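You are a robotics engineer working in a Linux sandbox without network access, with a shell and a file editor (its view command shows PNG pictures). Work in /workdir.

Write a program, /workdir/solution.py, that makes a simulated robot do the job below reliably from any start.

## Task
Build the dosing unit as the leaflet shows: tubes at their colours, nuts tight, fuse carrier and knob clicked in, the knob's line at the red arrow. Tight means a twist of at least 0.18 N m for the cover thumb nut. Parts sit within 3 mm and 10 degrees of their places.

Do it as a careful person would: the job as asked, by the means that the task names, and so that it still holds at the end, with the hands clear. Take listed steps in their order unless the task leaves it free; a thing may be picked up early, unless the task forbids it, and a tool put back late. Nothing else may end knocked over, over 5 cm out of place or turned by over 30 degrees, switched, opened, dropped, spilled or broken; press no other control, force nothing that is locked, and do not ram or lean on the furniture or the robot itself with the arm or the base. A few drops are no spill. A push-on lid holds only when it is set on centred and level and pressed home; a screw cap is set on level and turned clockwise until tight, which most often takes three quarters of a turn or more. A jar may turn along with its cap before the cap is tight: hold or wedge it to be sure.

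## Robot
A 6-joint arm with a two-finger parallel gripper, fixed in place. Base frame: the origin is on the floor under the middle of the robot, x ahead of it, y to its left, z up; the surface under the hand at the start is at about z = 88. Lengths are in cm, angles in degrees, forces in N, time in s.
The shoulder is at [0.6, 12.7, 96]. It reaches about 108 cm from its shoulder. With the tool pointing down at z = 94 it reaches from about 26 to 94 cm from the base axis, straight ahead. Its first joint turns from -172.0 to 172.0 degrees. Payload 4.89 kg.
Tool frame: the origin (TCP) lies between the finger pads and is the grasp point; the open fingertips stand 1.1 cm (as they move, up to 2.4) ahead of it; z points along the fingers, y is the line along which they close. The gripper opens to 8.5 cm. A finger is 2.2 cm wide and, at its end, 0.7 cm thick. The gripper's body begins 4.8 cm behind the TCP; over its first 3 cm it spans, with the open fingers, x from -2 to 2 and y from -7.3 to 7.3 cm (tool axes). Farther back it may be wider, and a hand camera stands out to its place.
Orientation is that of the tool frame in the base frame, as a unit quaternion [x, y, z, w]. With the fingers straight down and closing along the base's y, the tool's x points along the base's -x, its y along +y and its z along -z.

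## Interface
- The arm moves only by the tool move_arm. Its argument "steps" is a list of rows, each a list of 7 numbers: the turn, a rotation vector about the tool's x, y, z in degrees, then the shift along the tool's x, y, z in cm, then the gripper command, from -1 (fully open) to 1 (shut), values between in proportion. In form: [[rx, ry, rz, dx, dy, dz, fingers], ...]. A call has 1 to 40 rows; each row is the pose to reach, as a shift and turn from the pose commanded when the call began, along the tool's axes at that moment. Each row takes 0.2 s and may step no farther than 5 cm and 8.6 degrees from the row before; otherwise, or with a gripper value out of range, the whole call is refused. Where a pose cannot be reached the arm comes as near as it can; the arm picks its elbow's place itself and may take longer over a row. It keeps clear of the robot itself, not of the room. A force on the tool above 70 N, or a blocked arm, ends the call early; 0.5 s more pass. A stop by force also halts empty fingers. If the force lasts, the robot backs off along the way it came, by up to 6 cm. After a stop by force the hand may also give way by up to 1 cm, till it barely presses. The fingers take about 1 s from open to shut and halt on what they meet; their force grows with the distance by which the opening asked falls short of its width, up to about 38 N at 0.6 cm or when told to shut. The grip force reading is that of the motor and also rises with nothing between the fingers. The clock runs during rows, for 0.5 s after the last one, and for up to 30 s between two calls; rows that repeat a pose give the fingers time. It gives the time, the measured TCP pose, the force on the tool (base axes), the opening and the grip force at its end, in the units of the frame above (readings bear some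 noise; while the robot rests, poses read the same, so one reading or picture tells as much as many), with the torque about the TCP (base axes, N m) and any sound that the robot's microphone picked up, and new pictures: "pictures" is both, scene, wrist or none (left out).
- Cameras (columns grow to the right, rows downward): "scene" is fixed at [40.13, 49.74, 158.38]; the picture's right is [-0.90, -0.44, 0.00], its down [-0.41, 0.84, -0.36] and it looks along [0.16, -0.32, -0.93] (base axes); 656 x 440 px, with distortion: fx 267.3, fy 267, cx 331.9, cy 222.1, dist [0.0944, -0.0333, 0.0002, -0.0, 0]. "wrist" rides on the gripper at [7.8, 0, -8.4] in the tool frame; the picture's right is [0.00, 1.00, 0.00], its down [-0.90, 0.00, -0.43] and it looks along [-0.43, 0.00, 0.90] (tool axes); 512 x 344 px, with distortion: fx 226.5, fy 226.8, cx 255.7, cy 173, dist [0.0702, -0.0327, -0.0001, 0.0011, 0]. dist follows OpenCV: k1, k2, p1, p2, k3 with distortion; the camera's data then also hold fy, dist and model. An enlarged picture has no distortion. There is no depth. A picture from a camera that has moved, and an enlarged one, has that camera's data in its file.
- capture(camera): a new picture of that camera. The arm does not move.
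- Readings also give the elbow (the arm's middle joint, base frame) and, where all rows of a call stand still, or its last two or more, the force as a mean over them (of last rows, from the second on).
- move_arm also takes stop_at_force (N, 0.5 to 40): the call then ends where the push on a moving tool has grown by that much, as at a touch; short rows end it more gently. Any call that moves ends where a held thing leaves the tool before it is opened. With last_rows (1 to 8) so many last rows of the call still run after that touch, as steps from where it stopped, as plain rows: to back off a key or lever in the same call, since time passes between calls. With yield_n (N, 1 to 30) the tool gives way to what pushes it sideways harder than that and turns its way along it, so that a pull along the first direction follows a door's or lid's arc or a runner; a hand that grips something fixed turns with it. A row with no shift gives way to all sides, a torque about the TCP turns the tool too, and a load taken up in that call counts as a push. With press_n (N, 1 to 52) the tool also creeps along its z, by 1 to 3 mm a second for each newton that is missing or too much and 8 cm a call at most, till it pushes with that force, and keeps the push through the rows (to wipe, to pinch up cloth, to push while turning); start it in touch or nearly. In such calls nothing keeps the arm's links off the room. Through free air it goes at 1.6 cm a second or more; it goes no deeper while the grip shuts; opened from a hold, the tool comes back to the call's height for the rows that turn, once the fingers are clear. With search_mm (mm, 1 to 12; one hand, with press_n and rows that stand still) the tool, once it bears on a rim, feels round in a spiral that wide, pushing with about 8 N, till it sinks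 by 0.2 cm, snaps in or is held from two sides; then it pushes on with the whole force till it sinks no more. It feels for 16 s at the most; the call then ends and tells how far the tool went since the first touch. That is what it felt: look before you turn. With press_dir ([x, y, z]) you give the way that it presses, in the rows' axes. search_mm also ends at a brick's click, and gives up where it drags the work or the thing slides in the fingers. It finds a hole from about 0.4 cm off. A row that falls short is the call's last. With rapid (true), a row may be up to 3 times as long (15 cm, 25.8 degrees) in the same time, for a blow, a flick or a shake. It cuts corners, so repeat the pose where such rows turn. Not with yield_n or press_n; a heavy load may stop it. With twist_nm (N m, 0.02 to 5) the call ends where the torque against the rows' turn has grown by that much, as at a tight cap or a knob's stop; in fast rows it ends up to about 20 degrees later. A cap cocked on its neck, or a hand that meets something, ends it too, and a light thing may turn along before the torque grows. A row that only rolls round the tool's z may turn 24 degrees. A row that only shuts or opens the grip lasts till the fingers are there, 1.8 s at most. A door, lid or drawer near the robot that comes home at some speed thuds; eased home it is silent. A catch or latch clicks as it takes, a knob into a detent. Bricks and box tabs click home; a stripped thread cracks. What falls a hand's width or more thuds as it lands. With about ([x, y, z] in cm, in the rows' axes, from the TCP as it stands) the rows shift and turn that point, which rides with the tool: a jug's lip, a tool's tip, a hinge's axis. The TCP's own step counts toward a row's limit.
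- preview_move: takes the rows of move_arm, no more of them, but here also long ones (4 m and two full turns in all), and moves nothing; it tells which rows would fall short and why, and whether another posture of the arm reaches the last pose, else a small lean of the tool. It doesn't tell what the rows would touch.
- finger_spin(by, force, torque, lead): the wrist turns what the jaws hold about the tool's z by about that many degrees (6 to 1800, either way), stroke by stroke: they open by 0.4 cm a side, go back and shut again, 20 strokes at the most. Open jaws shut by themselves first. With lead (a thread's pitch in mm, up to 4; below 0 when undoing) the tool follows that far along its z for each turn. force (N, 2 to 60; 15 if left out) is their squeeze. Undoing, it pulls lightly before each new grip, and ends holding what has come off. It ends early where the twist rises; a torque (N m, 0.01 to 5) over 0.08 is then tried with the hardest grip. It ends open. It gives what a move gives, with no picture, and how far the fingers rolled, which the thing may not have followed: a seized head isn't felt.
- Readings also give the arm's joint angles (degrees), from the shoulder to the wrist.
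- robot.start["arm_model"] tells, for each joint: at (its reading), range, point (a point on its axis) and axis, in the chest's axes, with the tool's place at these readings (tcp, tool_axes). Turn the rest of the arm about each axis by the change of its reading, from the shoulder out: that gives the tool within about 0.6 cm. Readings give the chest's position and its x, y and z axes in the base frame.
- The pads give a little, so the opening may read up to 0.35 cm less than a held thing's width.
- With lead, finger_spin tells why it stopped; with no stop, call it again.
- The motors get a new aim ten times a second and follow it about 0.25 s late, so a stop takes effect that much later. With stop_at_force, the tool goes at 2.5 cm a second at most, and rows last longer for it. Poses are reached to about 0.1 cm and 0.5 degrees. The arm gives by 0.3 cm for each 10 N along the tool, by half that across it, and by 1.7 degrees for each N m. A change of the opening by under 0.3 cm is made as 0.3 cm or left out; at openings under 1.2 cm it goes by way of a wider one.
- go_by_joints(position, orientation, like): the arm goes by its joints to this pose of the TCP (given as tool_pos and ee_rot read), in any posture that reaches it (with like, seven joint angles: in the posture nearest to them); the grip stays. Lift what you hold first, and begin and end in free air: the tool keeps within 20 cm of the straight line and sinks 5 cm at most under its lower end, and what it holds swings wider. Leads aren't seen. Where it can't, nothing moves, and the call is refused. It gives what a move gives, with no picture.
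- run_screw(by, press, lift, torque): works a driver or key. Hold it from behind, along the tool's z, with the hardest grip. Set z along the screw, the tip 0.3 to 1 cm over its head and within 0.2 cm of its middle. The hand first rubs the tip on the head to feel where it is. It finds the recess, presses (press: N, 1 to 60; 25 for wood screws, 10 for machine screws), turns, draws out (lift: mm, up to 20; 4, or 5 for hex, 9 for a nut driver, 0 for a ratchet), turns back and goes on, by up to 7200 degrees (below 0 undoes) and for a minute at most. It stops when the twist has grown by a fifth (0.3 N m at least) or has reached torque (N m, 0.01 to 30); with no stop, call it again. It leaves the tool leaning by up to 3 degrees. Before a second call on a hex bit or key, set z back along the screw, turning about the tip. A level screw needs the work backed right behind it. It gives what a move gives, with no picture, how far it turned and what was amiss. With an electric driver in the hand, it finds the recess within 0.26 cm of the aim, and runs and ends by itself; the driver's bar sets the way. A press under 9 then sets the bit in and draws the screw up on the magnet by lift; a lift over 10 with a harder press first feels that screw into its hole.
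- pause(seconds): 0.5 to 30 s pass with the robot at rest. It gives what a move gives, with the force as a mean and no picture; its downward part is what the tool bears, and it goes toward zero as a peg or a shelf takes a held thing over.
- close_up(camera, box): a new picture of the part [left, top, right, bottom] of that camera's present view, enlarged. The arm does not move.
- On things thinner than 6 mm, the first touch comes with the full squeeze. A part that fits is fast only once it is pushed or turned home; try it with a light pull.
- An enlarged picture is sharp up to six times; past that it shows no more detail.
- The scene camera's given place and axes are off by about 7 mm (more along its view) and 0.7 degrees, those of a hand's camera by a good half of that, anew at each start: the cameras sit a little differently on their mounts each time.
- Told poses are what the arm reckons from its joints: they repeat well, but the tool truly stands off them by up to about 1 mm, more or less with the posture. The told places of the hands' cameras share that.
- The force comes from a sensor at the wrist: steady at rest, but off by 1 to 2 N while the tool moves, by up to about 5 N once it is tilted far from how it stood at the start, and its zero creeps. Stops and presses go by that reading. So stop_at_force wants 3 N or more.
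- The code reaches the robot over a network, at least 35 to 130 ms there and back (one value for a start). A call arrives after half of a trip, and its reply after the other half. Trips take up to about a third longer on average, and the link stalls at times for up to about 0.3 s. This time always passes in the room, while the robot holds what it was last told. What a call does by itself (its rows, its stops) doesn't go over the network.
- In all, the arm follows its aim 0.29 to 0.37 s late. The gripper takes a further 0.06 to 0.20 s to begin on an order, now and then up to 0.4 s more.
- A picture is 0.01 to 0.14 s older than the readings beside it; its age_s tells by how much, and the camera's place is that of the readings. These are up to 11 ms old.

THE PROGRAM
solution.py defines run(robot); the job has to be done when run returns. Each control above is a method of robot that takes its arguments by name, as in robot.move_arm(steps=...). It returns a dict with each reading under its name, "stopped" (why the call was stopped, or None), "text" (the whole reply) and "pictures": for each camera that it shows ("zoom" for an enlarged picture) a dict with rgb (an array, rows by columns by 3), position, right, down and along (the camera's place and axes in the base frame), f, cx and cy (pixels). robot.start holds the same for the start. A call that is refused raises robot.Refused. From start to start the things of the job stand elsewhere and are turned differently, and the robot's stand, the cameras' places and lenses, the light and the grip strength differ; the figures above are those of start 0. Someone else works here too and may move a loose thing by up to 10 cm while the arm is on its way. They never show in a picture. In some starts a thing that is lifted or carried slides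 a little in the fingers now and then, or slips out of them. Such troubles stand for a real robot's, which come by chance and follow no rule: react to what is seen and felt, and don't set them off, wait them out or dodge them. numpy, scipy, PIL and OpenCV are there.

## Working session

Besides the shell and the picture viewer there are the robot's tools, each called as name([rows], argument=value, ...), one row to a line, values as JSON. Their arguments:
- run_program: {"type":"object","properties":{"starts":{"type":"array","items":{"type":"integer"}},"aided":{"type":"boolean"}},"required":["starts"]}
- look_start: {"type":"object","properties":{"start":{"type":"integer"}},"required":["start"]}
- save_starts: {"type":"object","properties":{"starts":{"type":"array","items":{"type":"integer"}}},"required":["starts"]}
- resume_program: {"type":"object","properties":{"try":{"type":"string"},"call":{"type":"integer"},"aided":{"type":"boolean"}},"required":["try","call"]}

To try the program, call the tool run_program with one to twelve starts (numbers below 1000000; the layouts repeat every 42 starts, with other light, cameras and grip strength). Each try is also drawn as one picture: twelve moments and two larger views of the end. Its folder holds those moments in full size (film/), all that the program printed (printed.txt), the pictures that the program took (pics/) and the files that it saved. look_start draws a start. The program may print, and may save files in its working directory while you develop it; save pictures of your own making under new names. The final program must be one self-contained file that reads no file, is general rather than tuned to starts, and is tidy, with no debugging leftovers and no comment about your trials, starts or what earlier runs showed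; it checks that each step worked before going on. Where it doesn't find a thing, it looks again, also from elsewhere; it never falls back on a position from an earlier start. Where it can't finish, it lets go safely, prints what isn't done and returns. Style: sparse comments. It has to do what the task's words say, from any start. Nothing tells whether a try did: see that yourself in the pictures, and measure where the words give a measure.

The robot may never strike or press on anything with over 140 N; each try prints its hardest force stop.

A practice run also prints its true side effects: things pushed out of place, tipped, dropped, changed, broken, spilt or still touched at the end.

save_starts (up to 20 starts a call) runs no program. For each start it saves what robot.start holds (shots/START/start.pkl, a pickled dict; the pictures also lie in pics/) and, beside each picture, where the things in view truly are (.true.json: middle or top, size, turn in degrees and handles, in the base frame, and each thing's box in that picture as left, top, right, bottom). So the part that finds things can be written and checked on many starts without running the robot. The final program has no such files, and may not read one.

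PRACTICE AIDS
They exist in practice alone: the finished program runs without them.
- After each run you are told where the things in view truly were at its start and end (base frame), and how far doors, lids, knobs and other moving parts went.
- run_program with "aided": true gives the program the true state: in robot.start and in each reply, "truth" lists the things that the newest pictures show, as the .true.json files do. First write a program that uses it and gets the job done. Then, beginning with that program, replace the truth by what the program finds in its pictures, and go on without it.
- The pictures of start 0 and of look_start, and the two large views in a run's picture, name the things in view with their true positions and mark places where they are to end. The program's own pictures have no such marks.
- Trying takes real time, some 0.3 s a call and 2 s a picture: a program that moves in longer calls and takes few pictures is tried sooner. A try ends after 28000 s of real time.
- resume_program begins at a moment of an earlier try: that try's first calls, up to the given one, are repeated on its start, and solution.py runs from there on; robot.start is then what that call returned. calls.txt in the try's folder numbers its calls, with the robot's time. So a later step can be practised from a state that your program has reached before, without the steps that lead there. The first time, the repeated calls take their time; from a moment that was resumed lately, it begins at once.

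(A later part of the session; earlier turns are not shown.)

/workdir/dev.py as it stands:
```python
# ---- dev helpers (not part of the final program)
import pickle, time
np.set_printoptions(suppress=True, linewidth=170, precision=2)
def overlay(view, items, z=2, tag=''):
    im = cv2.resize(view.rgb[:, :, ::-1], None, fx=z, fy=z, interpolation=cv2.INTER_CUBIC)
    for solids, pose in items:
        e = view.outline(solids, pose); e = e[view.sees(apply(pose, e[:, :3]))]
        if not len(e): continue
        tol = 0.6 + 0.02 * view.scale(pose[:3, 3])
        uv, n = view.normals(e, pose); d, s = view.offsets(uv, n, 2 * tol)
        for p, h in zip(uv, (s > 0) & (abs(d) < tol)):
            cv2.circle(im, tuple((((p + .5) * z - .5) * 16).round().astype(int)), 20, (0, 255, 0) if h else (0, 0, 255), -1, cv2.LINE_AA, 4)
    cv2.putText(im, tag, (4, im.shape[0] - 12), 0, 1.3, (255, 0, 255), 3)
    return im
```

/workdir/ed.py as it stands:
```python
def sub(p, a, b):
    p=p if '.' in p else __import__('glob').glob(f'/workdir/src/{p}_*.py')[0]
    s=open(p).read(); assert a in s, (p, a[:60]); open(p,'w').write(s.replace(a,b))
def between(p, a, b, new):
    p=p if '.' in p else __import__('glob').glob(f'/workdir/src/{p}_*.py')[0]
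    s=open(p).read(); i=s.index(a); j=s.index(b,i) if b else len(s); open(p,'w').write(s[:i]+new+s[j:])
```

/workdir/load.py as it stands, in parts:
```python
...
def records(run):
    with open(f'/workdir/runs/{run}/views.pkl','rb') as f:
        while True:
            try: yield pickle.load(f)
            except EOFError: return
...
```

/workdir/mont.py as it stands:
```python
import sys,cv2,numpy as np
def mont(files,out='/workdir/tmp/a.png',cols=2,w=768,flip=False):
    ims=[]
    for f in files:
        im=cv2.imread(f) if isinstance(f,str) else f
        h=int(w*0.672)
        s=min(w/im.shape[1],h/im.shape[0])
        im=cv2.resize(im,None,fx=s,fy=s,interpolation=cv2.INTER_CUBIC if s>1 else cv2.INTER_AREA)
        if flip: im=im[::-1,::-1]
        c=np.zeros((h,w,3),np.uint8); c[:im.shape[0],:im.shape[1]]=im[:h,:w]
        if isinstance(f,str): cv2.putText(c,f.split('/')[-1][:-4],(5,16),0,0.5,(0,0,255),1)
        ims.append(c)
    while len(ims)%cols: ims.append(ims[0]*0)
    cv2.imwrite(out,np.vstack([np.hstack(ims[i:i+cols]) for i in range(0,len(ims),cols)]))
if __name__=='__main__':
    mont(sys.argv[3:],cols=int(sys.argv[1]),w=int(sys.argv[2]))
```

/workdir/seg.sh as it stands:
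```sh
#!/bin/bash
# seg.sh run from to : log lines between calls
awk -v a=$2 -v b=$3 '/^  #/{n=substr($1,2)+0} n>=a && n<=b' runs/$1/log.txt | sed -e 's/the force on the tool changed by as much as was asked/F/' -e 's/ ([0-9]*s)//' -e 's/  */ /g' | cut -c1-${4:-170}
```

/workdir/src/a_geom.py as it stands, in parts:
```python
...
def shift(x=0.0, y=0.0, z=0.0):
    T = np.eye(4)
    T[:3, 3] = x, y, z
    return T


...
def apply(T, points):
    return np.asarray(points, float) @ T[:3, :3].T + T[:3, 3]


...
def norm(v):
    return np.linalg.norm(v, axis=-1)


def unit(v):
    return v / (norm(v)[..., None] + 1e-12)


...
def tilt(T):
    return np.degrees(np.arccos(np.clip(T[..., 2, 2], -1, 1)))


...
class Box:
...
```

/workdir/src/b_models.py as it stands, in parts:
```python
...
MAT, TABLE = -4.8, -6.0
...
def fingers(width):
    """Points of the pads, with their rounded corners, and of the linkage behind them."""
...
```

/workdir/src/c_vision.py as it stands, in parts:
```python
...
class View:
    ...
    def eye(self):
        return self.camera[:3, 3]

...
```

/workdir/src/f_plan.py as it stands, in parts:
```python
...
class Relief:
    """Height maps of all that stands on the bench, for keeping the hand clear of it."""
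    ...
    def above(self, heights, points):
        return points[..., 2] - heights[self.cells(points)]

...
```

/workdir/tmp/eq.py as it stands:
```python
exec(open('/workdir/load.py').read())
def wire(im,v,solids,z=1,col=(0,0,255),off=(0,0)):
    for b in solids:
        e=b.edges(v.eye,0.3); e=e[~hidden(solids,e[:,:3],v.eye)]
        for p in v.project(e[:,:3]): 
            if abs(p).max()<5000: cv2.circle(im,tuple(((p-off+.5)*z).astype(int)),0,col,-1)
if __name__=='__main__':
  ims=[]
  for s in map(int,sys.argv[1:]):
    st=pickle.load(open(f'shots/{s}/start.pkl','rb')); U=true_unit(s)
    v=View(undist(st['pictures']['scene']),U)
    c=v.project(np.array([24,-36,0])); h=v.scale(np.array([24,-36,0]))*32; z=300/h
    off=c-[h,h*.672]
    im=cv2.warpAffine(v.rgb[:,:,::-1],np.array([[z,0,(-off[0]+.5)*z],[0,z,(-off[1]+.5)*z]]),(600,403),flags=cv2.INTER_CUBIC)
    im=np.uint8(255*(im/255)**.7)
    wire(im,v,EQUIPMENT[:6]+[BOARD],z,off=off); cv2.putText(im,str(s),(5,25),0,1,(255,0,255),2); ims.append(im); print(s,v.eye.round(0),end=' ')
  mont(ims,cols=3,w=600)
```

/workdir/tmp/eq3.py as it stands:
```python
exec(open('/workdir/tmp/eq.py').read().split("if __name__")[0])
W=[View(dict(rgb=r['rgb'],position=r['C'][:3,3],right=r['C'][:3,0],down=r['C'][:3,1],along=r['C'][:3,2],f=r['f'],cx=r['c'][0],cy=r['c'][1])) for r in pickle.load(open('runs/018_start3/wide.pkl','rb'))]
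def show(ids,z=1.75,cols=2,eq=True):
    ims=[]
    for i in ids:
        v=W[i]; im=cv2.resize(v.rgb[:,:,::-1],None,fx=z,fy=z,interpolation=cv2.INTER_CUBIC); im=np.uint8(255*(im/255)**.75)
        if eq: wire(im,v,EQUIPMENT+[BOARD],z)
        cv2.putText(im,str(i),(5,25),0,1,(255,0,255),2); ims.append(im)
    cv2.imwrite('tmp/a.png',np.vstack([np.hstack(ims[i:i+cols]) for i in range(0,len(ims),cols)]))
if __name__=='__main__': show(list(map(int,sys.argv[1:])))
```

View /workdir/tmp/a.png

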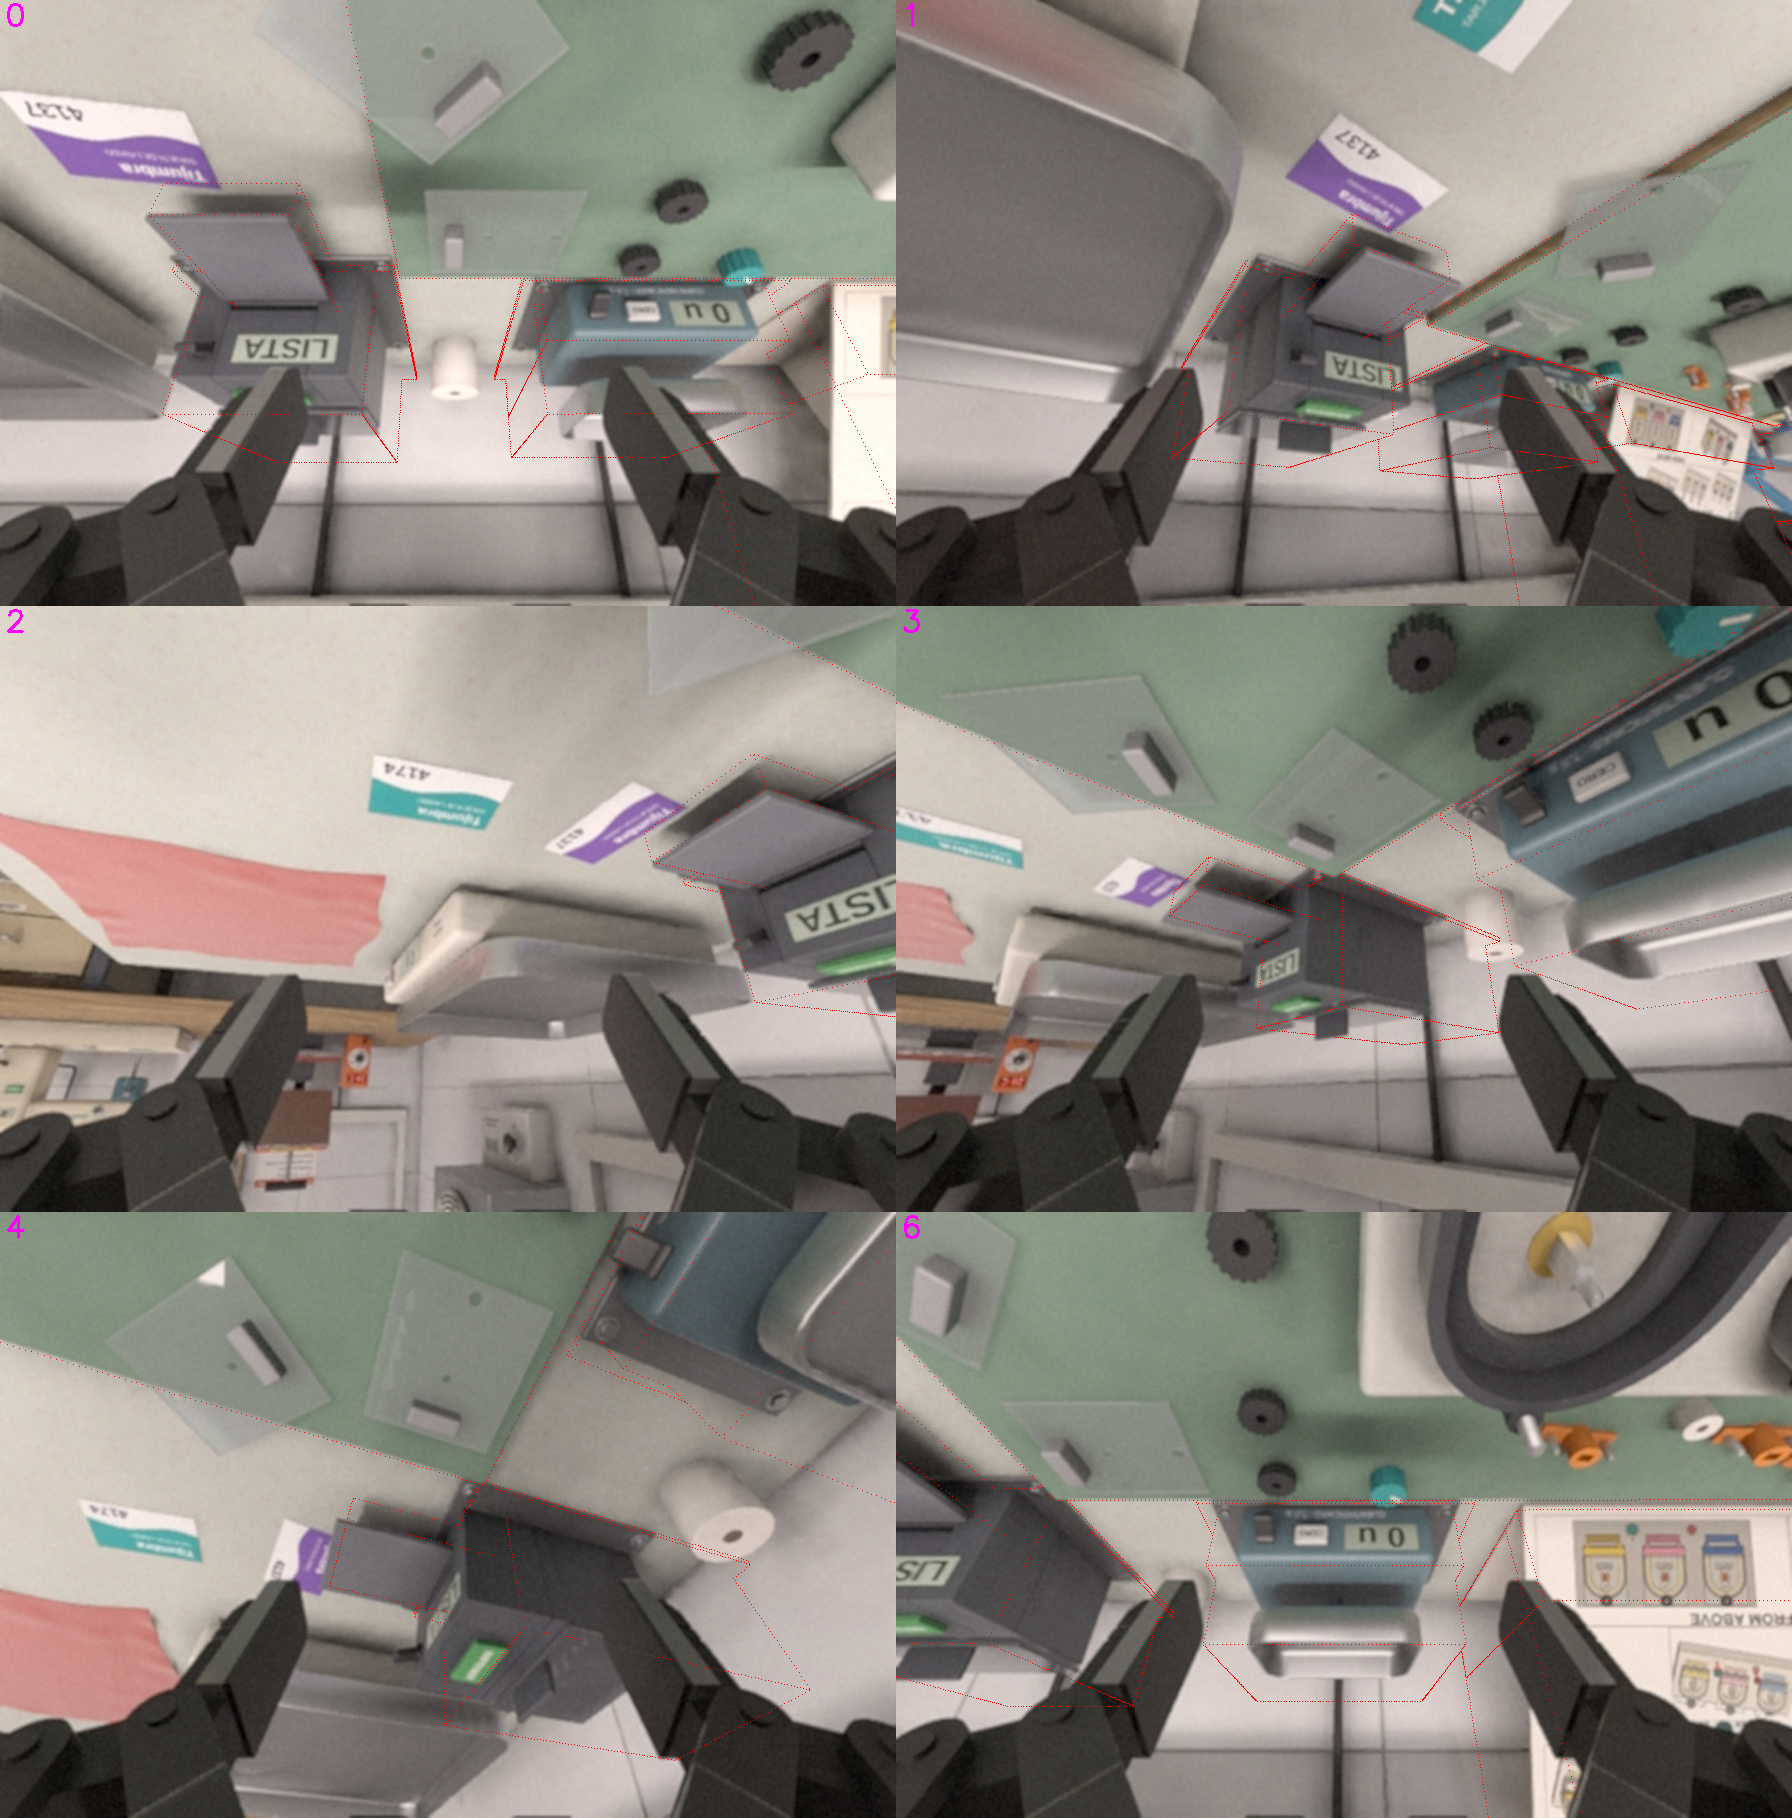

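```bash
cd /workdir && export OMP_NUM_THREADS=1 OPENBLAS_NUM_THREADS=1; cat > tmp/eq4.py <<'E'
exec(open('/workdir/tmp/eq3.py').read().split("\nif __name__")[0])
def tri(name,**obs):
    A=np.zeros((3,3)); b=np.zeros(3); rays=[]
    for k,(x,y) in obs.items():
        v=W[int(k[1:])]; p=np.array([x%896,y%606])/1.75-.5
        d=unit(v.camera[:3,:3]@np.r_[(p-v.centre)/v.f,1]); P=np.eye(3)-np.outer(d,d); A+=P; b+=P@v.eye; rays.append((P,v.eye))
    X=np.linalg.solve(A,b); print(name,X.round(1),[round(norm(P@(X-e)),1).item() for P,e in rays])
if __name__=='__main__':
  tri('tfn',v0=(352,400),v4=(490,1618),v3=(1305,987),v6=(955,1625))
  tri('tff',v0=(178,398),v1=(1260,398),v2=(742,975),v4=(417,1685))
  tri('bfn',v4=(466,1508),v3=(1310,884),v0=(365,268))
  tri('tbn',v0=(380,432),v3=(1428,1012),v6=(1080,1668))
  tri('tab n',v1=(1332,452),v3=(1348,1034),v4=(553,1690),v6=(957,1680))
  tri('tab f',v1=(1280,448),v3=(1315,1038),v4=(516,1722))
  tri('button',v4=(478,1662),v3=(1297,1004),v1=(1330,409))
  tri('roll',v0=(455,393),v3=(1496,953),v4=(733,1535))
  tri('plate',v0=(392,257),v4=(464,1480),v3=(1315,870),v6=(1035,1478))
  tri('tray',v0=(287,214),v4=(337,1520),v3=(1195,888),v2=(768,792),v1=(1460,283))
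  tri('big scale corner',v1=(1215,170),v2=(490,938),v3=(1045,985))
  tri('big scale back',v1=(1150,400),v2=(750,1000),v0=(160,415),v4=(503,1745))
  tri('switch',v0=(600,305),v3=(1524,805),v4=(642,1248),v6=(1263,1528))
  tri('bowl near',v4=(790,1345),v6=(1255,1650),v3=(1600,950))
E
python3 tmp/eq4.py; python3 tmp/eq3.py 5 7 8 9 10 11
```

```text
tfn [ 19.4 -42.9   4.4] [0.3, 0.6, 1.0, 0.2]
tff [ 19.3 -55.1   3.9] [0.8, 0.7, 0.6, 0.9]
bfn [ 18.6 -42.8  -5.4] [0.1, 0.1, 0.2]
tbn [ 33.4 -42.9   3.9] [0.0, 0.2, 0.2]
tab n [ 25.8 -46.5   6.4] [0.1, 0.1, 0.1, 0.2]
tab f [ 25.6 -51.4   6.3] [0.0, 0.1, 0.1]
button [ 21.7 -48.9   3.8] [0.0, 0.0, 0.0]
roll [ 34.7 -35.5  -0.5] [0.0, 0.0, 0.1]
plate [ 17.5 -40.6  -5.5] [0.2, 0.2, 0.2, 0.3]
tray [  9.6 -45.1  -2.9] [0.1, 0.0, 0.1, 0.1, 0.0]
big scale corner [  2.8 -63.1   1.3] [0.8, 1.6, 0.9]
big scale back [ 29.3 -62.    3.3] [0.5, 0.2, 0.3, 0.6]
switch [ 20.  -24.2  -2.9] [0.1, 0.0, 0.2, 0.1]
bowl near [ 23.5 -24.4   4.9] [0.5, 0.3, 0.7]
```

View /workdir/tmp/a.png

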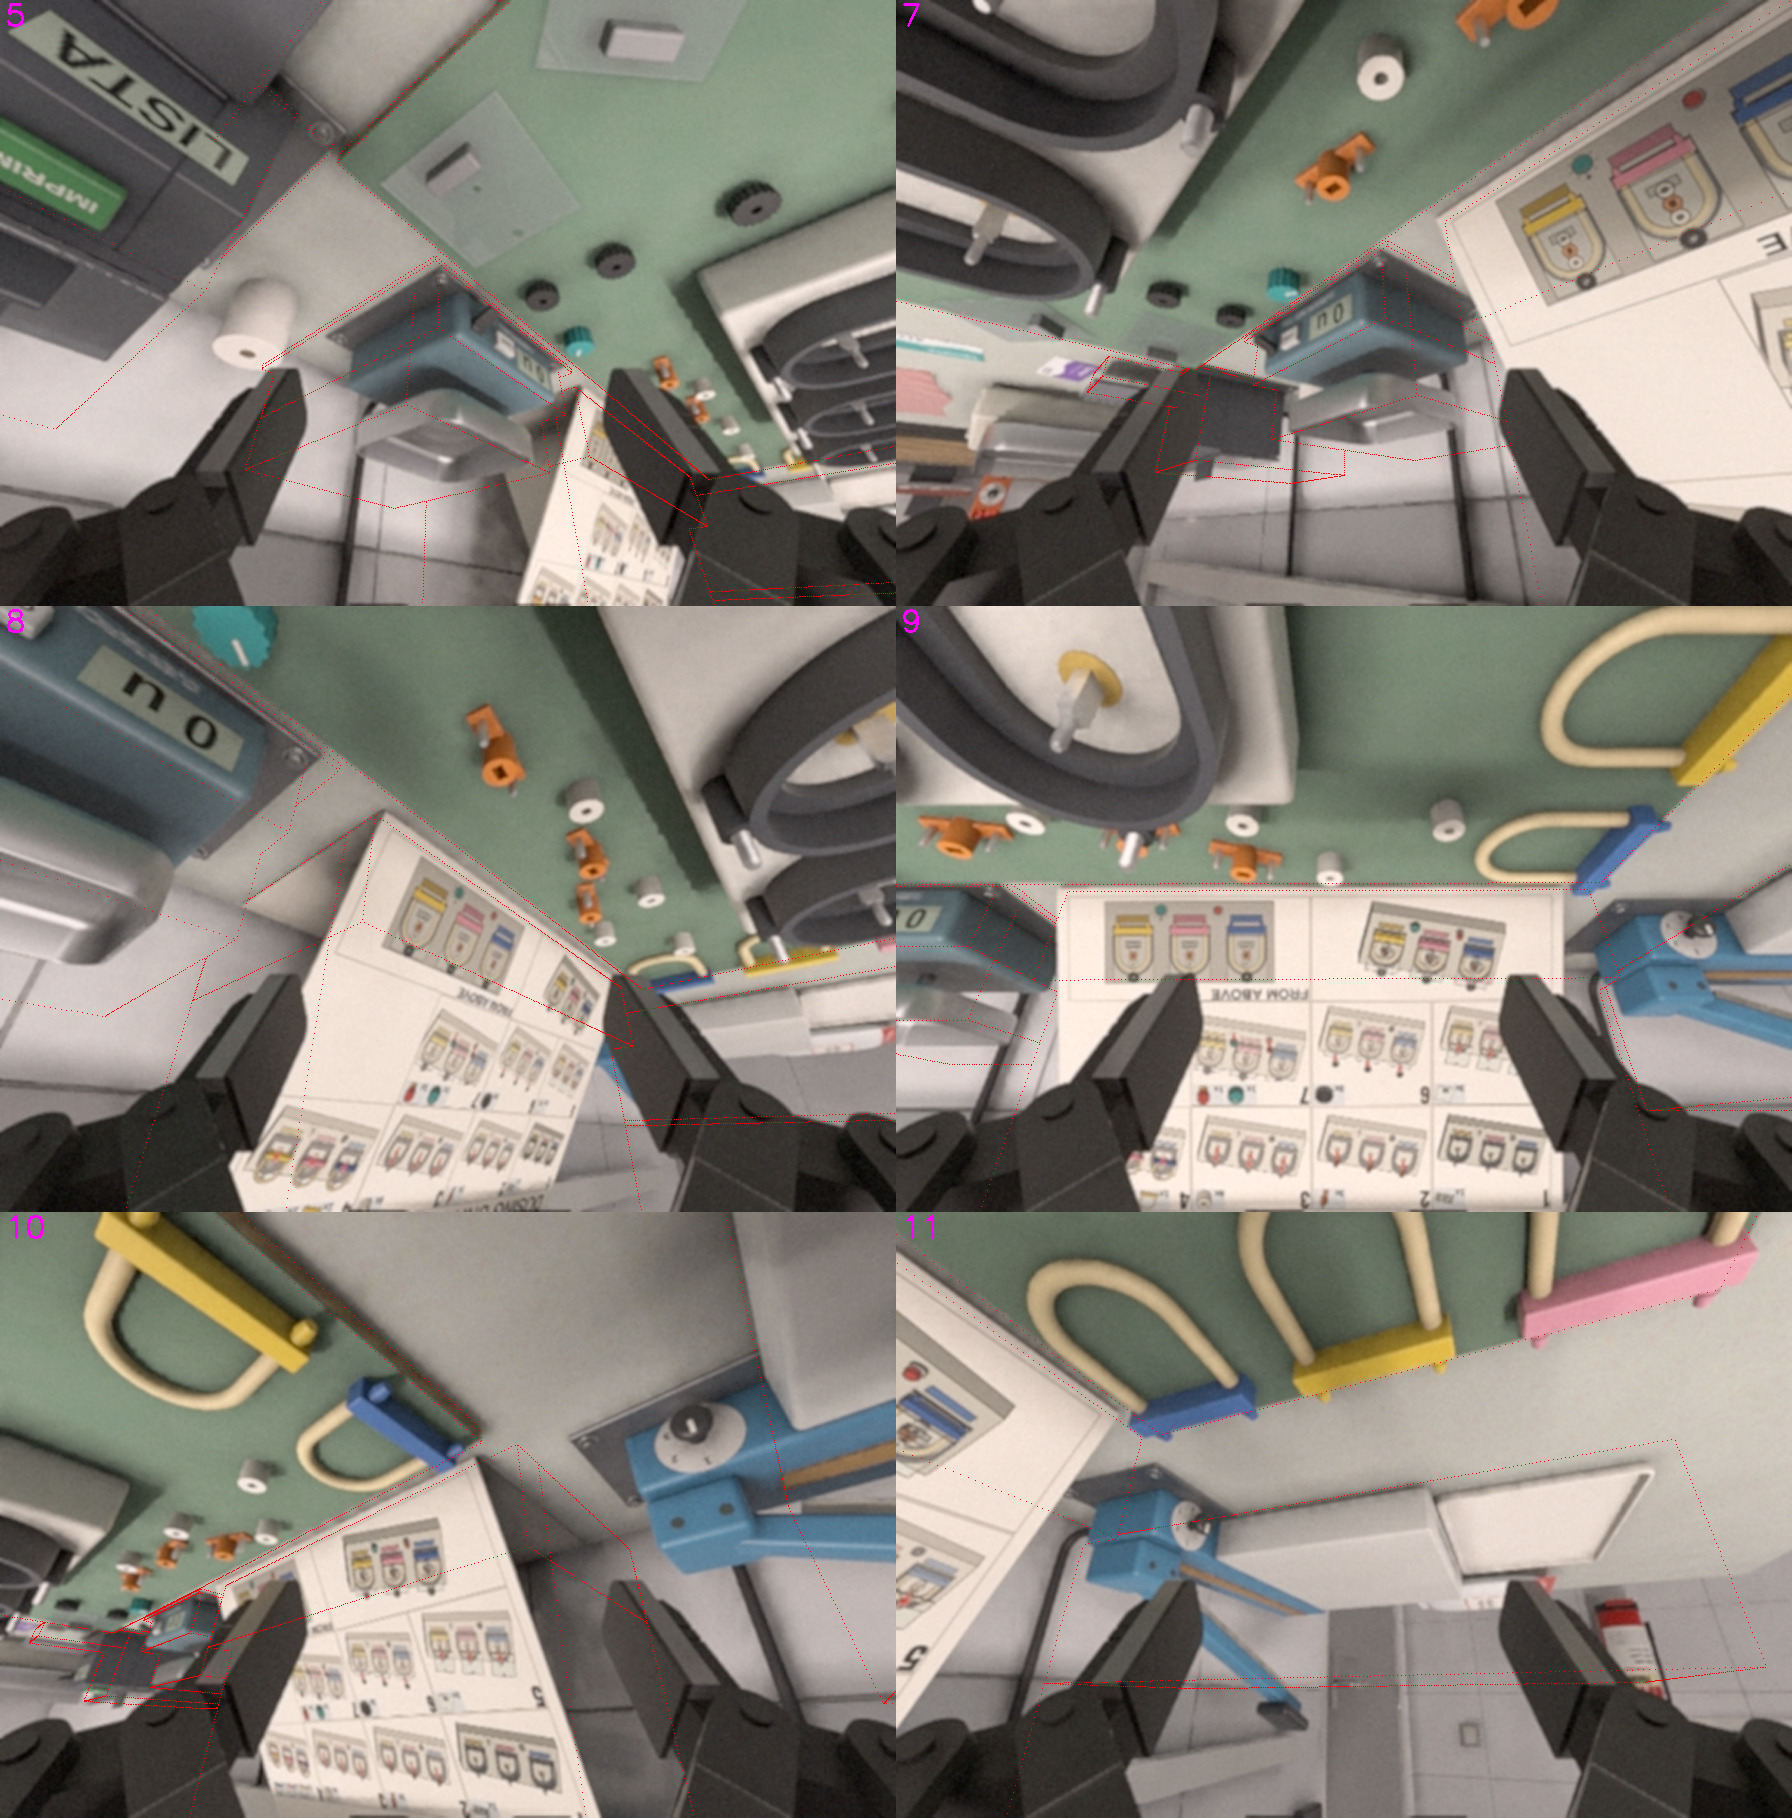

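```bash
cd /workdir && export OMP_NUM_THREADS=1 OPENBLAS_NUM_THREADS=1; cat > tmp/eq5.py <<'E'
exec(open('/workdir/tmp/eq4.py').read().split("\nif __name__")[0])
tri('leaf bl',v7=(1437,217),v8=(383,812),v9=(1056,890),v6=(1521,1507))
tri('leaf br',v9=(1564,890),v10=(475,1458),v11=(1125,1415))
tri('leaf pic tl',v7=(1543,303),v8=(380,953),v9=(1105,982),v6=(1575,1606))
tri('leaf line',v8=(283,1106),v9=(1075,1106))
tri('leaf 5',v9=(1535,1095),v10=(520,1680),v11=(912,1657))
tri('leaf 1',v9=(1541,1194),v10=(555,1808))
tri('sealer plate',v9=(1602,899),v10=(569,1439),v11=(1156,1464))
tri('sealer knob',v9=(1700,930),v10=(692,1424),v11=(1199,1526))
tri('sealer body',v9=(1625,929),v10=(627,1440),v11=(1163,1499))
tri('sealer hinge',v9=(1678,962),v10=(664,1498),v11=(1152,1545))
tri('sealer hinge b',v9=(1643,1014),v10=(688,1573))
tri('scale body tl',v5=(470,335),v4=(655,1322),v6=(1243,1566),v3=(1520,857))
tri('scale body tr',v7=(1378,320),v8=(240,800),v6=(1433,1566))
tri('scale plate l',v5=(440,265),v4=(583,1338),v6=(1213,1504))
tri('scale plate r',v7=(1378,248),v8=(322,752),v6=(1460,1504))
tri('bowl l',v5=(465,425),v4=(790,1345),v6=(1255,1648))
tri('bowl r',v7=(1385,400),v8=(120,915),v6=(1418,1648))
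show([11,12])
E
python3 tmp/eq5.py
```

```text
leaf bl [21.  -4.1 -5.6] [0.3, 0.1, 0.2, 0.0]
leaf br [20.7 38.2 -5.4] [0.2, 0.0, 0.2]
leaf pic tl [24.8 -0.2  1.3] [0.2, 0.5, 0.2, 0.1]
leaf line [29.5 -2.5 10.6] [0.4, 0.4]
leaf 5 [28.6 35.8  9.2] [0.6, 0.7, 0.5]
leaf 1 [32.1 35.6 16.4] [0.2, 0.2]
sealer plate [24.1 43.9 -6.2] [0.5, 0.0, 0.5]
sealer knob [24.3 51.1 -3.3] [0.1, 0.2, 0.1]
sealer body [26.1 47.1 -4.9] [1.0, 0.6, 0.6]
sealer hinge [25.9 48.4 -0.5] [0.7, 0.1, 0.7]
sealer hinge b [30.3 47.8  2.8] [0.2, 0.2]
scale body tl [ 21.  -25.8  -0.6] [0.6, 0.5, 0.3, 0.3]
scale body tr [ 22.6 -11.5  -1.5] [0.1, 0.3, 0.3]
scale plate l [ 20.8 -28.9  -6. ] [0.1, 0.1, 0.1]
scale plate r [20.5 -9.1 -5.9] [0.1, 0.2, 0.3]
bowl l [ 22.5 -24.5   5.2] [0.3, 0.4, 0.1]
bowl r [ 24.9 -13.3   4.3] [0.5, 0.6, 0.5]
```

View /workdir/tmp/a.png

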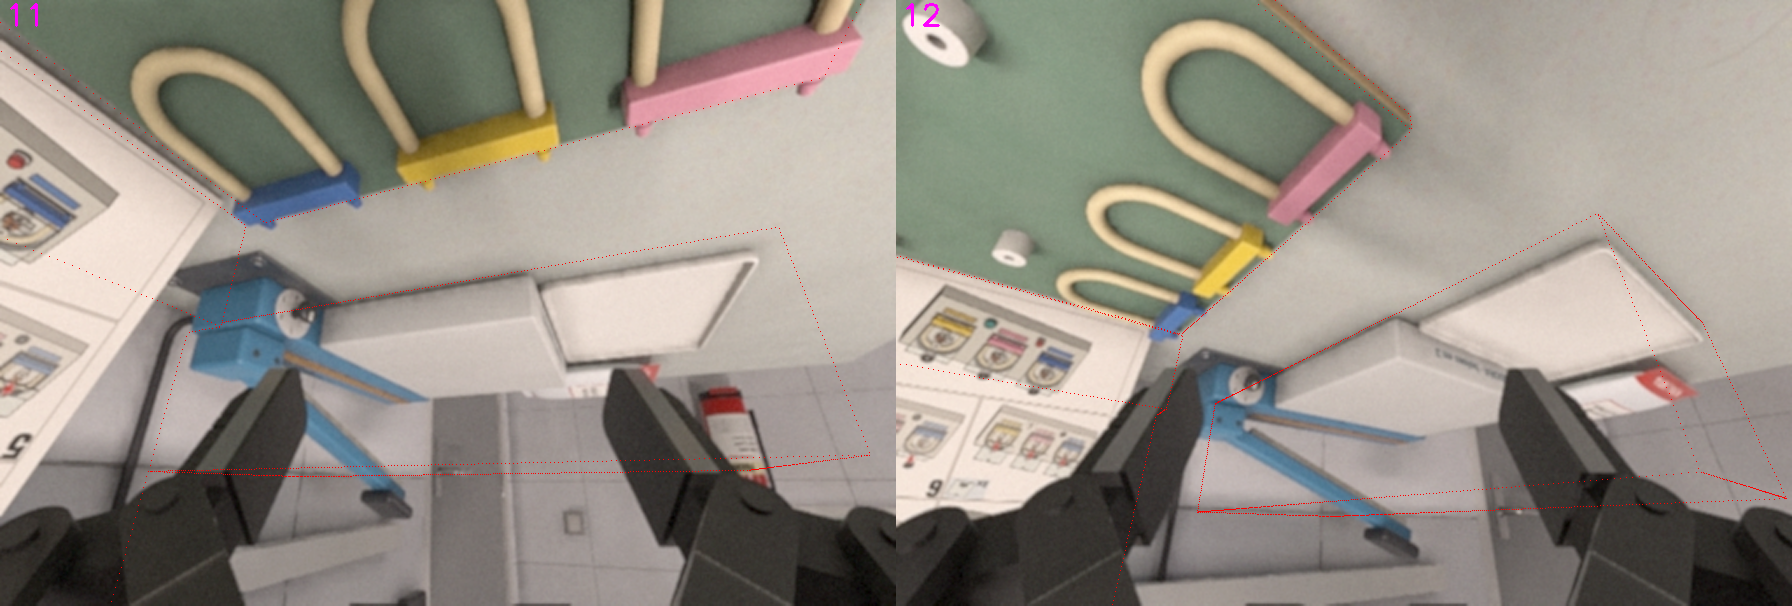

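```bash
cd /workdir && export OMP_NUM_THREADS=1 OPENBLAS_NUM_THREADS=1; python3 - <<'E'
from ed import *
between('b','EQUIPMENT = [','SHELF =','''SCALE = [((20.4, 37), (-29.3, -8.8), -5.5), ((19.6, 22), (-25.3, -23), -2), ((21, 37), (-27, -11), -0.5),
         ((22.5, 37), (-26, -12), 5)]
PRINTER = [((17.3, 36), (-58, -40.5), -5.3), ((9.4, 19), (-53.5, -45), -2.6), ((16.5, 19), (-57, -52), 1.5),
           ((18.4, 35), (-55.5, -42.7), 4.3), ((24, 28), (-52, -46), 6.6)]
LEAFLET = [((x, 45), (-4.5, 39), top) for x, top in ((20.5, -4), (21.5, -2), (22.5, 2), (24.5, 10), (28, 25))]
STORES = [((32, 38), (-38.5, -32.5), 0), ((-4, 33), (-80, -61), 4), ((22.5, 45), (43.5, 55), 4),
          ((26, 45), (55, 80), 15), ((1, 26), (54.5, 80), 3), ((-15, 1), (55, 80), -3), ((38, 45), (-80, 80), 40)]
EQUIPMENT = [Box(x, y, (TABLE, top)) for x, y, top in SCALE + PRINTER + LEAFLET + STORES]
''')
E
sed -n 362,366p runs/017_start8/calls.txt | cut -c1-300
cat > tmp/t3.py <<'E'
exec(open('/workdir/load.py').read())
R=Relief([],np.array([-60,0,2.]),[])
for r in records('017_start8'):
    if r['tag'].startswith('ex_cover') and r['n']>360:
        T=r['tool']; out=[]
        for P,w in ((T,r['w']),(shift(.1,.35,-2.1)@T,2.2)):
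            pts=apply(P,fingers(w)); b=EQUIPMENT[7]
            d=norm(pts-np.clip(pts,b.lo,b.hi))-np.maximum(np.minimum(pts-b.lo,b.hi-pts).min(1),0)
            out+=[d.min().round(1),fingers(w)[d.argmin()],R.above(R.near,pts).min().round(1)]
        print(r['n'],T[:3,3],f'{180-tilt(T):.0f}',*out)
E
python3 tmp/t3.py
```

```text
362 558.8 s move_arm
363 558.8 s close_up
364 561.6 s move_arm
365 562.8 s move_arm
366 565.0 s move_arm
363 [ 19.61 -37.26   2.1 ] 34 -0.6 [-0.72  5.71 -2.58] -1.1 -0.1 [ 0.72  5.39 -4.73] -0.6
370 [ 19.88 -37.17   2.13] 32 -0.6 [ 0.72 -5.71 -2.58] -1.0 -0.1 [ 0.   -5.39 -4.73] -0.5
389 [ 19.95 -37.14   2.12] 33 -0.5 [ 0.72 -5.71 -2.58] -1.0 -0.1 [ 0.   -5.39 -4.73] -0.9
396 [ 19.95 -37.25   2.14] 33 -0.7 [-0.72  5.71 -2.58] -1.0 -0.2 [ 0.    5.39 -4.73] -1.4
402 [ 19.46 -37.42   2.61] 47 -0.4 [-0.75  5.31 -2.13] -1.0 0.0 [ 0.72  5.12 -4.15] -0.6
409 [ 19.76 -37.2    2.17] 34 -0.6 [ 0.72 -5.74 -2.59] -1.0 -0.2 [ 0.   -5.39 -4.73] -0.5
416 [ 19.95 -37.24   2.14] 33 -0.7 [-0.72  5.74 -2.59] -1.0 -0.2 [ 0.    5.39 -4.73] -1.4
423 [ 19.83 -37.36   2.19] 32 -0.6 [ 0.72 -5.74 -2.59] -1.0 -0.4 [ 0.   -5.39 -4.73] -1.4
437 [ 19.88 -37.17   2.13] 33 -0.6 [ 0.72 -5.74 -2.59] -1.0 -0.1 [ 0.   -5.39 -4.73] -0.5
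```

```bash
cd /workdir && ./seg.sh 017_start8 20 94 150 | grep -v "^ #" | grep -v " 0.[0-5][0-9]$" | cut -c1-100; echo; ./seg.sh 017_start8 206 275 130 | grep -v " 0.[0-5][0-9]$" | grep -v "steps=3 " | cut -c1-110
```

```text
glance 32 ['blue tube', 'pink tube', 'yellow tube', 'rotor', 'fuse', 'cover', 'roller']
examine 33 blue tube [14.1 37.5 -3.6] [14.49 32.58 -4.83] yaw-90.0 tilt0.2 0.91
examine 34 rotor [ 9.5 -11.5 -3.5] [ 9.79 -12.04 -4.8 ] yaw3.1 tilt0.1 0.83
examine 36 roller [ 8.8 10.4 -3.6] [ 8.89 10.46 -4.8 ] yaw-0.3 tilt0.0 0.96
examine 37 roller [10.2 17.1 -3.6] [10.28 17.25 -4.8 ] yaw2.5 tilt0.0 0.93
examine 38 roller [ 8.1 21.2 -3.6] [ 8.09 21.15 -4.8 ] yaw1.5 tilt0.0 0.98
glance 42 ['pink tube', 'yellow tube', 'fuse', 'cover', 'roller']
examine 43 yellow tube [ 3.1 37.8 -3.6] [ 3.48 32.53 -4.77] yaw-89.9 tilt1.1 0.94
glance 46 ['pink tube', 'fuse', 'cover', 'roller']
examine 49 roller [12. 26.3 -3.6] [14.53 26.02 -3.91] yaw-13.7 tilt90.0 0.61
glance 51 ['pink tube', 'fuse', 'cover', 'roller']
examine 52 pink tube [-17.8 25.5 -4.8] [-16.66 30.67 -6.06] yaw81.7 tilt1.2 0.85
examine 53 roller [-15.1 5.1 -4.8] [-15.04 5.24 -6. ] yaw-1.3 tilt0.0 0.89
glance 58 ['fuse', 'cover', 'roller']
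examine 59 fuse [ -7.9 -29.4 -2.8] [ -6.65 -32.46 -3.97] yaw-79.4 tilt90.0 0.83
examine 60 cover [-16.4 -29.7 -5.7] [-16.45 -29.22 -5.53] yaw-110.5 tilt8.9 0.66
glance 62 ['cover', 'roller']
examine 63 cover [ 2.8 -39.3 -4.5] [ 2.36 -39.28 -4.99] yaw-4.6 tilt0.4 0.81
glance 71 ['cover', 'roller']
examine 74 roller [ -9.1 -52.3 -4.8] [ -8.22 -53.06 -5.11] yaw5.1 tilt90.0 0.66
glance 79 ['cover', 'roller']
examine 81 cover [ 20.8 -33.6 -5.7] [ 19.54 -34.52 -5.02] yaw103.8 tilt11.1 0.68
glance 90 ['roller']
===== rotor [ 0. 11.8 0.06] call 94 real 131 cpu 41
plan 0.9 w1.6 [15.62 7.82 -3.45] yaw3 lean0 tip [0. 0. 0.5] -> [ 0. 11.8 0.06] yaw0.0 tilt0.0

 #207 t297 steps=31 [ 1.79 -11.75 12. ] y-0 l0 j-19 F[-0.1, -0.3, -0.1] M0.0 w8.51 g0.0 
glance 208 ['roller']
anyhow 209 roller [ 22.1 -38.4 -6.87] yaw31.3 tilt36.1 0.75
plan NONE [array([ 22.48, -39.02, -5.88])]
MISHAP 209 there is no room to take it
 #211 t303 steps=1 [ 1.79 -11.75 11.99] y-0 l0 j-19 F[-0.1, 0.0, 0.1] M0.0 w8.51 g0.0 
 #212 t304 steps=2 [ 1.79 -11.76 11.99] y-0 l0 j-19 F[-0.2, -0.4, 0.4] M0.0 w8.51 g0.1 
glance 213 ['roller']
anyhow 214 roller [ 20.73 -37. -5.49] yaw31.4 tilt36.1 0.75
plan NONE [array([ 21.1 , -37.63, -4.49])]
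MISHAP 214 there is no room to take it
 #216 t309 steps=1 [ 1.79 -11.76 11.99] y-0 l0 j-19 F[-0.2, -0.4, 0.0] M-0.01 w8.51 g0.1 
 #217 t310 steps=2 [ 1.84 -11.83 11.97] y-0 l0 j-19 F[0.1, -0.3, 0.3] M0.0 w8.51 g0.1 
glance 218 ['roller']
anyhow 219 roller [ 20.16 -15.79 -3.1 ] yaw89.9 tilt39.6 0.84
plan NONE [array([ 20.95, -15.79, -2.15])]
MISHAP 219 there is no room to take it
 #221 t317 steps=1 [ 1.84 -11.83 11.97] y-0 l0 j-19 F[-0.2, -0.1, 0.3] M0.0 w8.51 g0.1 
 #222 t318 steps=2 [ 1.83 -11.82 11.97] y-0 l0 j-19 F[0.2, 0.0, 0.4] M0.0 w8.51 g0.0 
glance 223 ['roller']
anyhow 224 roller [ 20.07 -15.78 -3.04] yaw89.9 tilt39.5 0.81
plan 7.6 w1.78 [ 20.86 -15.78 -2.09] yaw180 lean50 tip [-0. -0.1 0.83] -> [-19.84 -0.42 -5.11] yaw-20.0 tilt90
 #225 t328 steps=35 [ 18.76 -15.79 3.07] y180 l51 j165 F[-1.7, 1.5, 0.8] M-0.24 w4.81 g0.0 
 #226 t329 steps=2 [ 18.76 -15.79 3.07] y180 l51 j165 F[-2.0, 1.9, 1.1] M-0.28 w4.81 g0.0 
MISHAP 227 it is no longer there
 #230 t341 steps=35 [ 12.99 -14.51 12.02] y-0 l0 j-18 F[-0.7, -0.3, 0.3] M0.0 w8.51 g0.1 
 #231 t342 steps=2 [ 12.98 -14.51 12. ] y-0 l0 j-18 F[-0.3, -0.3, 0.5] M0.01 w8.51 g0.0 
glance 232 ['roller']
examine 240 roller [ 4.9 -0.5 3.5] [ 5.97 6.13 -3.91] yaw0.6 tilt90.0 0.77
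anyhow 240 roller [4.06 1.51 3.29] yaw180.0 tilt88.2 0.72
plan NONE [array([ 4.73, 6.11, -3.91])]
MISHAP 240 there is no room to take it
 #242 t354 steps=1 [ 12.99 -14.5 12.01] y-0 l0 j-18 F[-0.8, 0.1, 0.4] M0.01 w8.51 g0.0 
 #243 t355 steps=2 [ 12.98 -14.51 12. ] y0 l0 j-19 F[-0.1, 0.0, 0.1] M0.0 w8.51 g0.0 
glance 244 ['roller']
anyhow 254 roller [4.04 1.66 3.42] yaw-180.0 tilt88.0 0.78
plan 6.8 w1.78 [5.27 1.66 3.46] yaw-1 lean30 tip [-0.05 -0.09 1.23] -> [-19.84 -11.58 -5.11] yaw20.0 tilt90.0
 #255 t368 steps=11 [5.19 4.81 8.9 ] y-1 l30 j4 F[-0.4, 0.5, 0.7] M-0.02 w4.81 g0.1 
MISHAP 256 it is no longer there
 #259 t374 steps=10 [ 5.27 1.62 12.03] y-0 l0 j-8 F[-0.6, 0.7, 0.1] M0.0 w8.51 g0.1 
glance 260 ['roller']
examine 261 roller [13.8 26.1 -3.6] [13.82 26.23 -4.8 ] yaw-1.3 tilt0.0 0.98
plan 0.4 w1.78 [13.82 26.22 -3.56] yaw14 lean0 tip [0. 0. 0.69] -> [ -1.8 -11.8 0.41] yaw-15.0 tilt0.0
 #262 t378 steps=12 [13.69 26.2 2.29] y14 l0 j-4 F[-0.5, -0.7, -0.7] M0.01 w4.81 g0.2 
examine 263 roller [13.8 26.2 -3.6] [13.78 26.23 -4.8 ] yaw0.8 tilt0.0 0.99
plan 0.4 w1.78 [13.77 26.23 -3.56] yaw16 lean0 tip [0. 0. 0.69] -> [ -1.8 -11.8 0.41] yaw-15.0 tilt0.0
 #264 t380 steps=2 [13.71 26.23 0.79] y16 l0 j-6 F[-0.1, -0.1, 1.6] M0.01 w2.81 g0.0 
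 #265 t382 steps=1 stop_a=8 [13.7 26.23 -1.71] y16 l0 j-6 F[-0.2, 0.0, 0.5] M0.0 w2.81 g0.0 
 #268 t389 steps=17 [ -1.76 -11.84 5.76] y0 l0 j-20 F[-0.5, -0.2, 0.3] M0.02 w1.77 g40.9 
hold 269 roller [ 0.01 0.02 0. -0.04 -0.17 -0.3 ] 0.74
unit [ 0.02 0. -0. ] 0.96
 #270 t390 steps=1 [ -1.75 -11.82 5.78] y0 l0 j-20 F[-0.4, -0.1, 0.6] M0.02 w1.77 g40.4 
 #271 t393 steps=11 stop_a=6 [ -1.77 -11.83 3.6 ] y-0 l0 j-20 F[-0.4, 0.1, 0.6] M0.0 w1.77 g41.4 stopped in ro
lowered 0.1
 #274 t398 steps=1 [ -1.74 -11.83 7.6 ] y-0 l0 j-20 F[-0.5, 0.4, 0.2] M-0.01 w8.51 g0.0 
unit [ 0.03 0. -0.01] 0.87
seated 275 roller [ 0.04 -0.02 0.17 -0.16 1.03 -0.81] 0.85
===== blue tube [ 0. 11.8 0.8] call 275 real 592 cpu 105
plan 2.1 w1.4 [14.49 37.73 -3.62] yaw-0 lean10 tip [-5.14 0.1 0.66] -> [ 0. 11.8 0.8] yaw0.0 tilt0.0
```

```bash
cd /workdir && grep -E "^=====" runs/017_start6/log.txt | tail -6; awk '/===== nut/{c++} c==3' runs/017_start6/log.txt | awk '/===== knob/{exit} 1' | sed -e 's/  */ /g' | cut -c1-150 | awk 'NR>11 && (NR<26 || NR>38)'
```

```text
===== cover [  0.  -11.8   2.6] call 299 real 742 cpu 85
===== nut [ 4.56 11.8   2.9 ] call 331 real 853 cpu 105
===== nut [4.56 0.   2.9 ] call 387 real 1207 cpu 108
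===== nut [  4.56 -11.8    2.9 ] call 442 real 1578 cpu 111
===== knob [-9.4 -5.9  0.2] call 496 real 2016 cpu 113
===== fuse [-9.4  5.9  0. ] call 514 real 2103 cpu 116
unit [0. 0. 0.] 0.0
 #451 (3s) t818 steps=1 [ 4.51 -11.78 7.4 ] y-20 l0 j-8 F[-0.4, -0.1, 0.0] M0.0 w2.49 g30.2 
 #452 (8s) t820 steps=9 stop_a=6 [ 4.59 -11.81 6.1 ] y-20 l0 j-8 F[0.0, -0.7, -0.2] M0.0 w2.49 g29.3 stopped in row 7: the force on the tool changed b
lowered 0.58
 #453 (3s) t821 steps=1 [ 4.59 -11.81 6.11] y-20 l0 j-8 F[0.0, -0.6, 0.3] M0.01 w3.36 g0.0 
 #454 (1s) t822 steps=1 [ 4.5 -11.77 6.12] y-20 l0 j-8 F[-0.1, -0.4, 0.5] M0.0 w3.36 g0.1 
 #455 (2s) t824 steps=8 [ 4.5 -11.77 6.13] y140 l0 j-168 F[-0.4, -0.2, 0.5] M-0.01 w3.39 g0.1 
 #456 (37s) t830 steps=16 twist_=0.08 [ 4.5 -11.79 6.03] y164 l0 j168 F[-0.3, 0.5, 0.6] M0.02 w2.44 g29.9 
 #457 (3s) t831 steps=1 [ 4.5 -11.79 6.03] y164 l0 j168 F[-0.5, 0.1, 0.5] M-0.02 w3.36 g0.1 
 #458 (1s) t832 steps=1 [ 4.5 -11.79 6.03] y164 l0 j168 F[-0.4, 0.0, 0.2] M-0.01 w3.36 g0.0 
 #459 (4s) t836 steps=16 [ 4.59 -11.78 6.08] y140 l0 j-168 F[-0.7, 0.3, 0.3] M-0.01 w3.36 g0.1 
 #460 (38s) t843 steps=16 twist_=0.08 [ 4.59 -11.81 6.01] y164 l0 j168 F[-0.3, 0.0, -0.1] M0.02 w2.49 g29.6 
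 #461 (4s) t844 steps=1 [ 4.59 -11.81 6.01] y164 l0 j168 F[-0.4, 0.5, 0.1] M-0.02 w3.39 g0.1 
 #462 (1s) t845 steps=1 [ 4.59 -11.81 6.01] y164 l0 j168 F[-0.2, -0.1, 0.5] M-0.01 w3.39 g0.0 
 #476 (47s) t892 steps=16 twist_=0.08 [ 4.54 -11.81 5.67] y164 l0 j168 F[-0.5, -0.8, -0.3] M0.03 w2.44 g29.8 
 #477 (4s) t893 steps=1 [ 4.54 -11.81 5.67] y164 l0 j168 F[-0.2, -0.2, -0.5] M0.0 w3.36 g0.0 
 #478 (1s) t894 steps=1 [ 4.54 -11.81 5.67] y164 l0 j168 F[-0.1, 0.1, -0.2] M0.0 w3.36 g0.1 
 #479 (4s) t898 steps=16 [ 4.55 -11.8 5.7 ] y140 l0 j-168 F[-0.5, -0.3, -0.1] M-0.01 w3.36 g0.1 
 #480 (24s) t902 steps=16 twist_=0.08 [ 4.59 -11.82 5.68] y-3 l0 j-25 F[0.2, -0.5, 0.6] M-0.05 w2.44 g29.9 stopped in row 9: the torque grew by the am
 #481 (5s) t903 steps=2 [ 4.59 -11.82 5.68] y-2 l0 j-26 F[-0.3, 0.7, -0.1] M-0.03 w3.45 g0.1 
 #482 (1s) t904 second=0.5 [ 4.59 -11.82 5.68] y-2 l0 j-26 F[-0.4, 0.2, 0.0] M-0.03 w3.45 g0.0 
 #483 (1s) t905 second=0.5 [ 4.59 -11.82 5.68] y-2 l0 j-26 F[-0.3, 0.3, 0.1] M-0.03 w3.45 g0.1 
 #484 (1s) t906 second=0.5 [ 4.59 -11.82 5.68] y-2 l0 j-26 F[-0.2, 0.4, 0.2] M-0.02 w3.45 g0.0 
 #485 (1s) t908 second=0.5 [ 4.59 -11.82 5.68] y-2 l0 j-26 F[-0.2, 0.4, -0.1] M-0.02 w3.45 g0.0 
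 #486 (10s) t909 steps=3 [ 4.59 -11.82 5.68] y-5 l0 j-23 F[-0.7, -1.0, 0.3] M0.04 w2.44 g29.9 
 #487 (11s) t911 steps=3 [ 4.58 -11.83 5.68] y-8 l0 j-21 F[-0.2, 0.8, 0.2] M0.02 w2.44 g29.7 
 #488 (11s) t912 steps=3 [ 4.58 -11.83 5.68] y-11 l0 j-18 F[-0.1, 0.8, -0.1] M0.09 w2.44 g29.9 
 #489 (11s) t914 steps=3 [ 4.58 -11.83 5.68] y-14 l0 j-15 F[0.0, -0.1, 0.0] M0.14 w2.44 g29.9 
 #490 (10s) t915 steps=3 [ 4.58 -11.83 5.68] y-17 l0 j-12 F[-0.5, 0.9, 0.7] M0.19 w2.44 g29.9 
 #491 (11s) t916 steps=3 [ 4.59 -11.83 5.67] y-19 l0 j-9 F[-1.0, -0.1, 0.0] M0.21 w2.44 g29.6 
 #492 (10s) t918 steps=3 [ 4.59 -11.83 5.67] y-22 l0 j-6 F[-0.5, 0.1, 0.2] M0.26 w2.44 g29.5 
 #493 (5s) t919 steps=3 [ 4.58 -11.83 5.68] y-23 l0 j-5 F[0.1, -0.2, -0.1] M0.0 w3.04 g0.2 
 #494 (1s) t921 steps=3 [ 4.59 -11.83 9.68] y-23 l0 j-5 F[-0.4, -0.3, -0.4] M-0.02 w3.04 g0.0 
 #495 (1s) t922 steps=1 [ 4.6 -11.82 9.67] y-23 l0 j-5 F[-0.5, -0.2, -0.7] M-0.02 w8.53 g0.0 
unit [0.01 0. 0. ] 0.45
seated 496 nut [ 0. 0.02 0.01 -0.11 0.36 -10.21] 0.79
```

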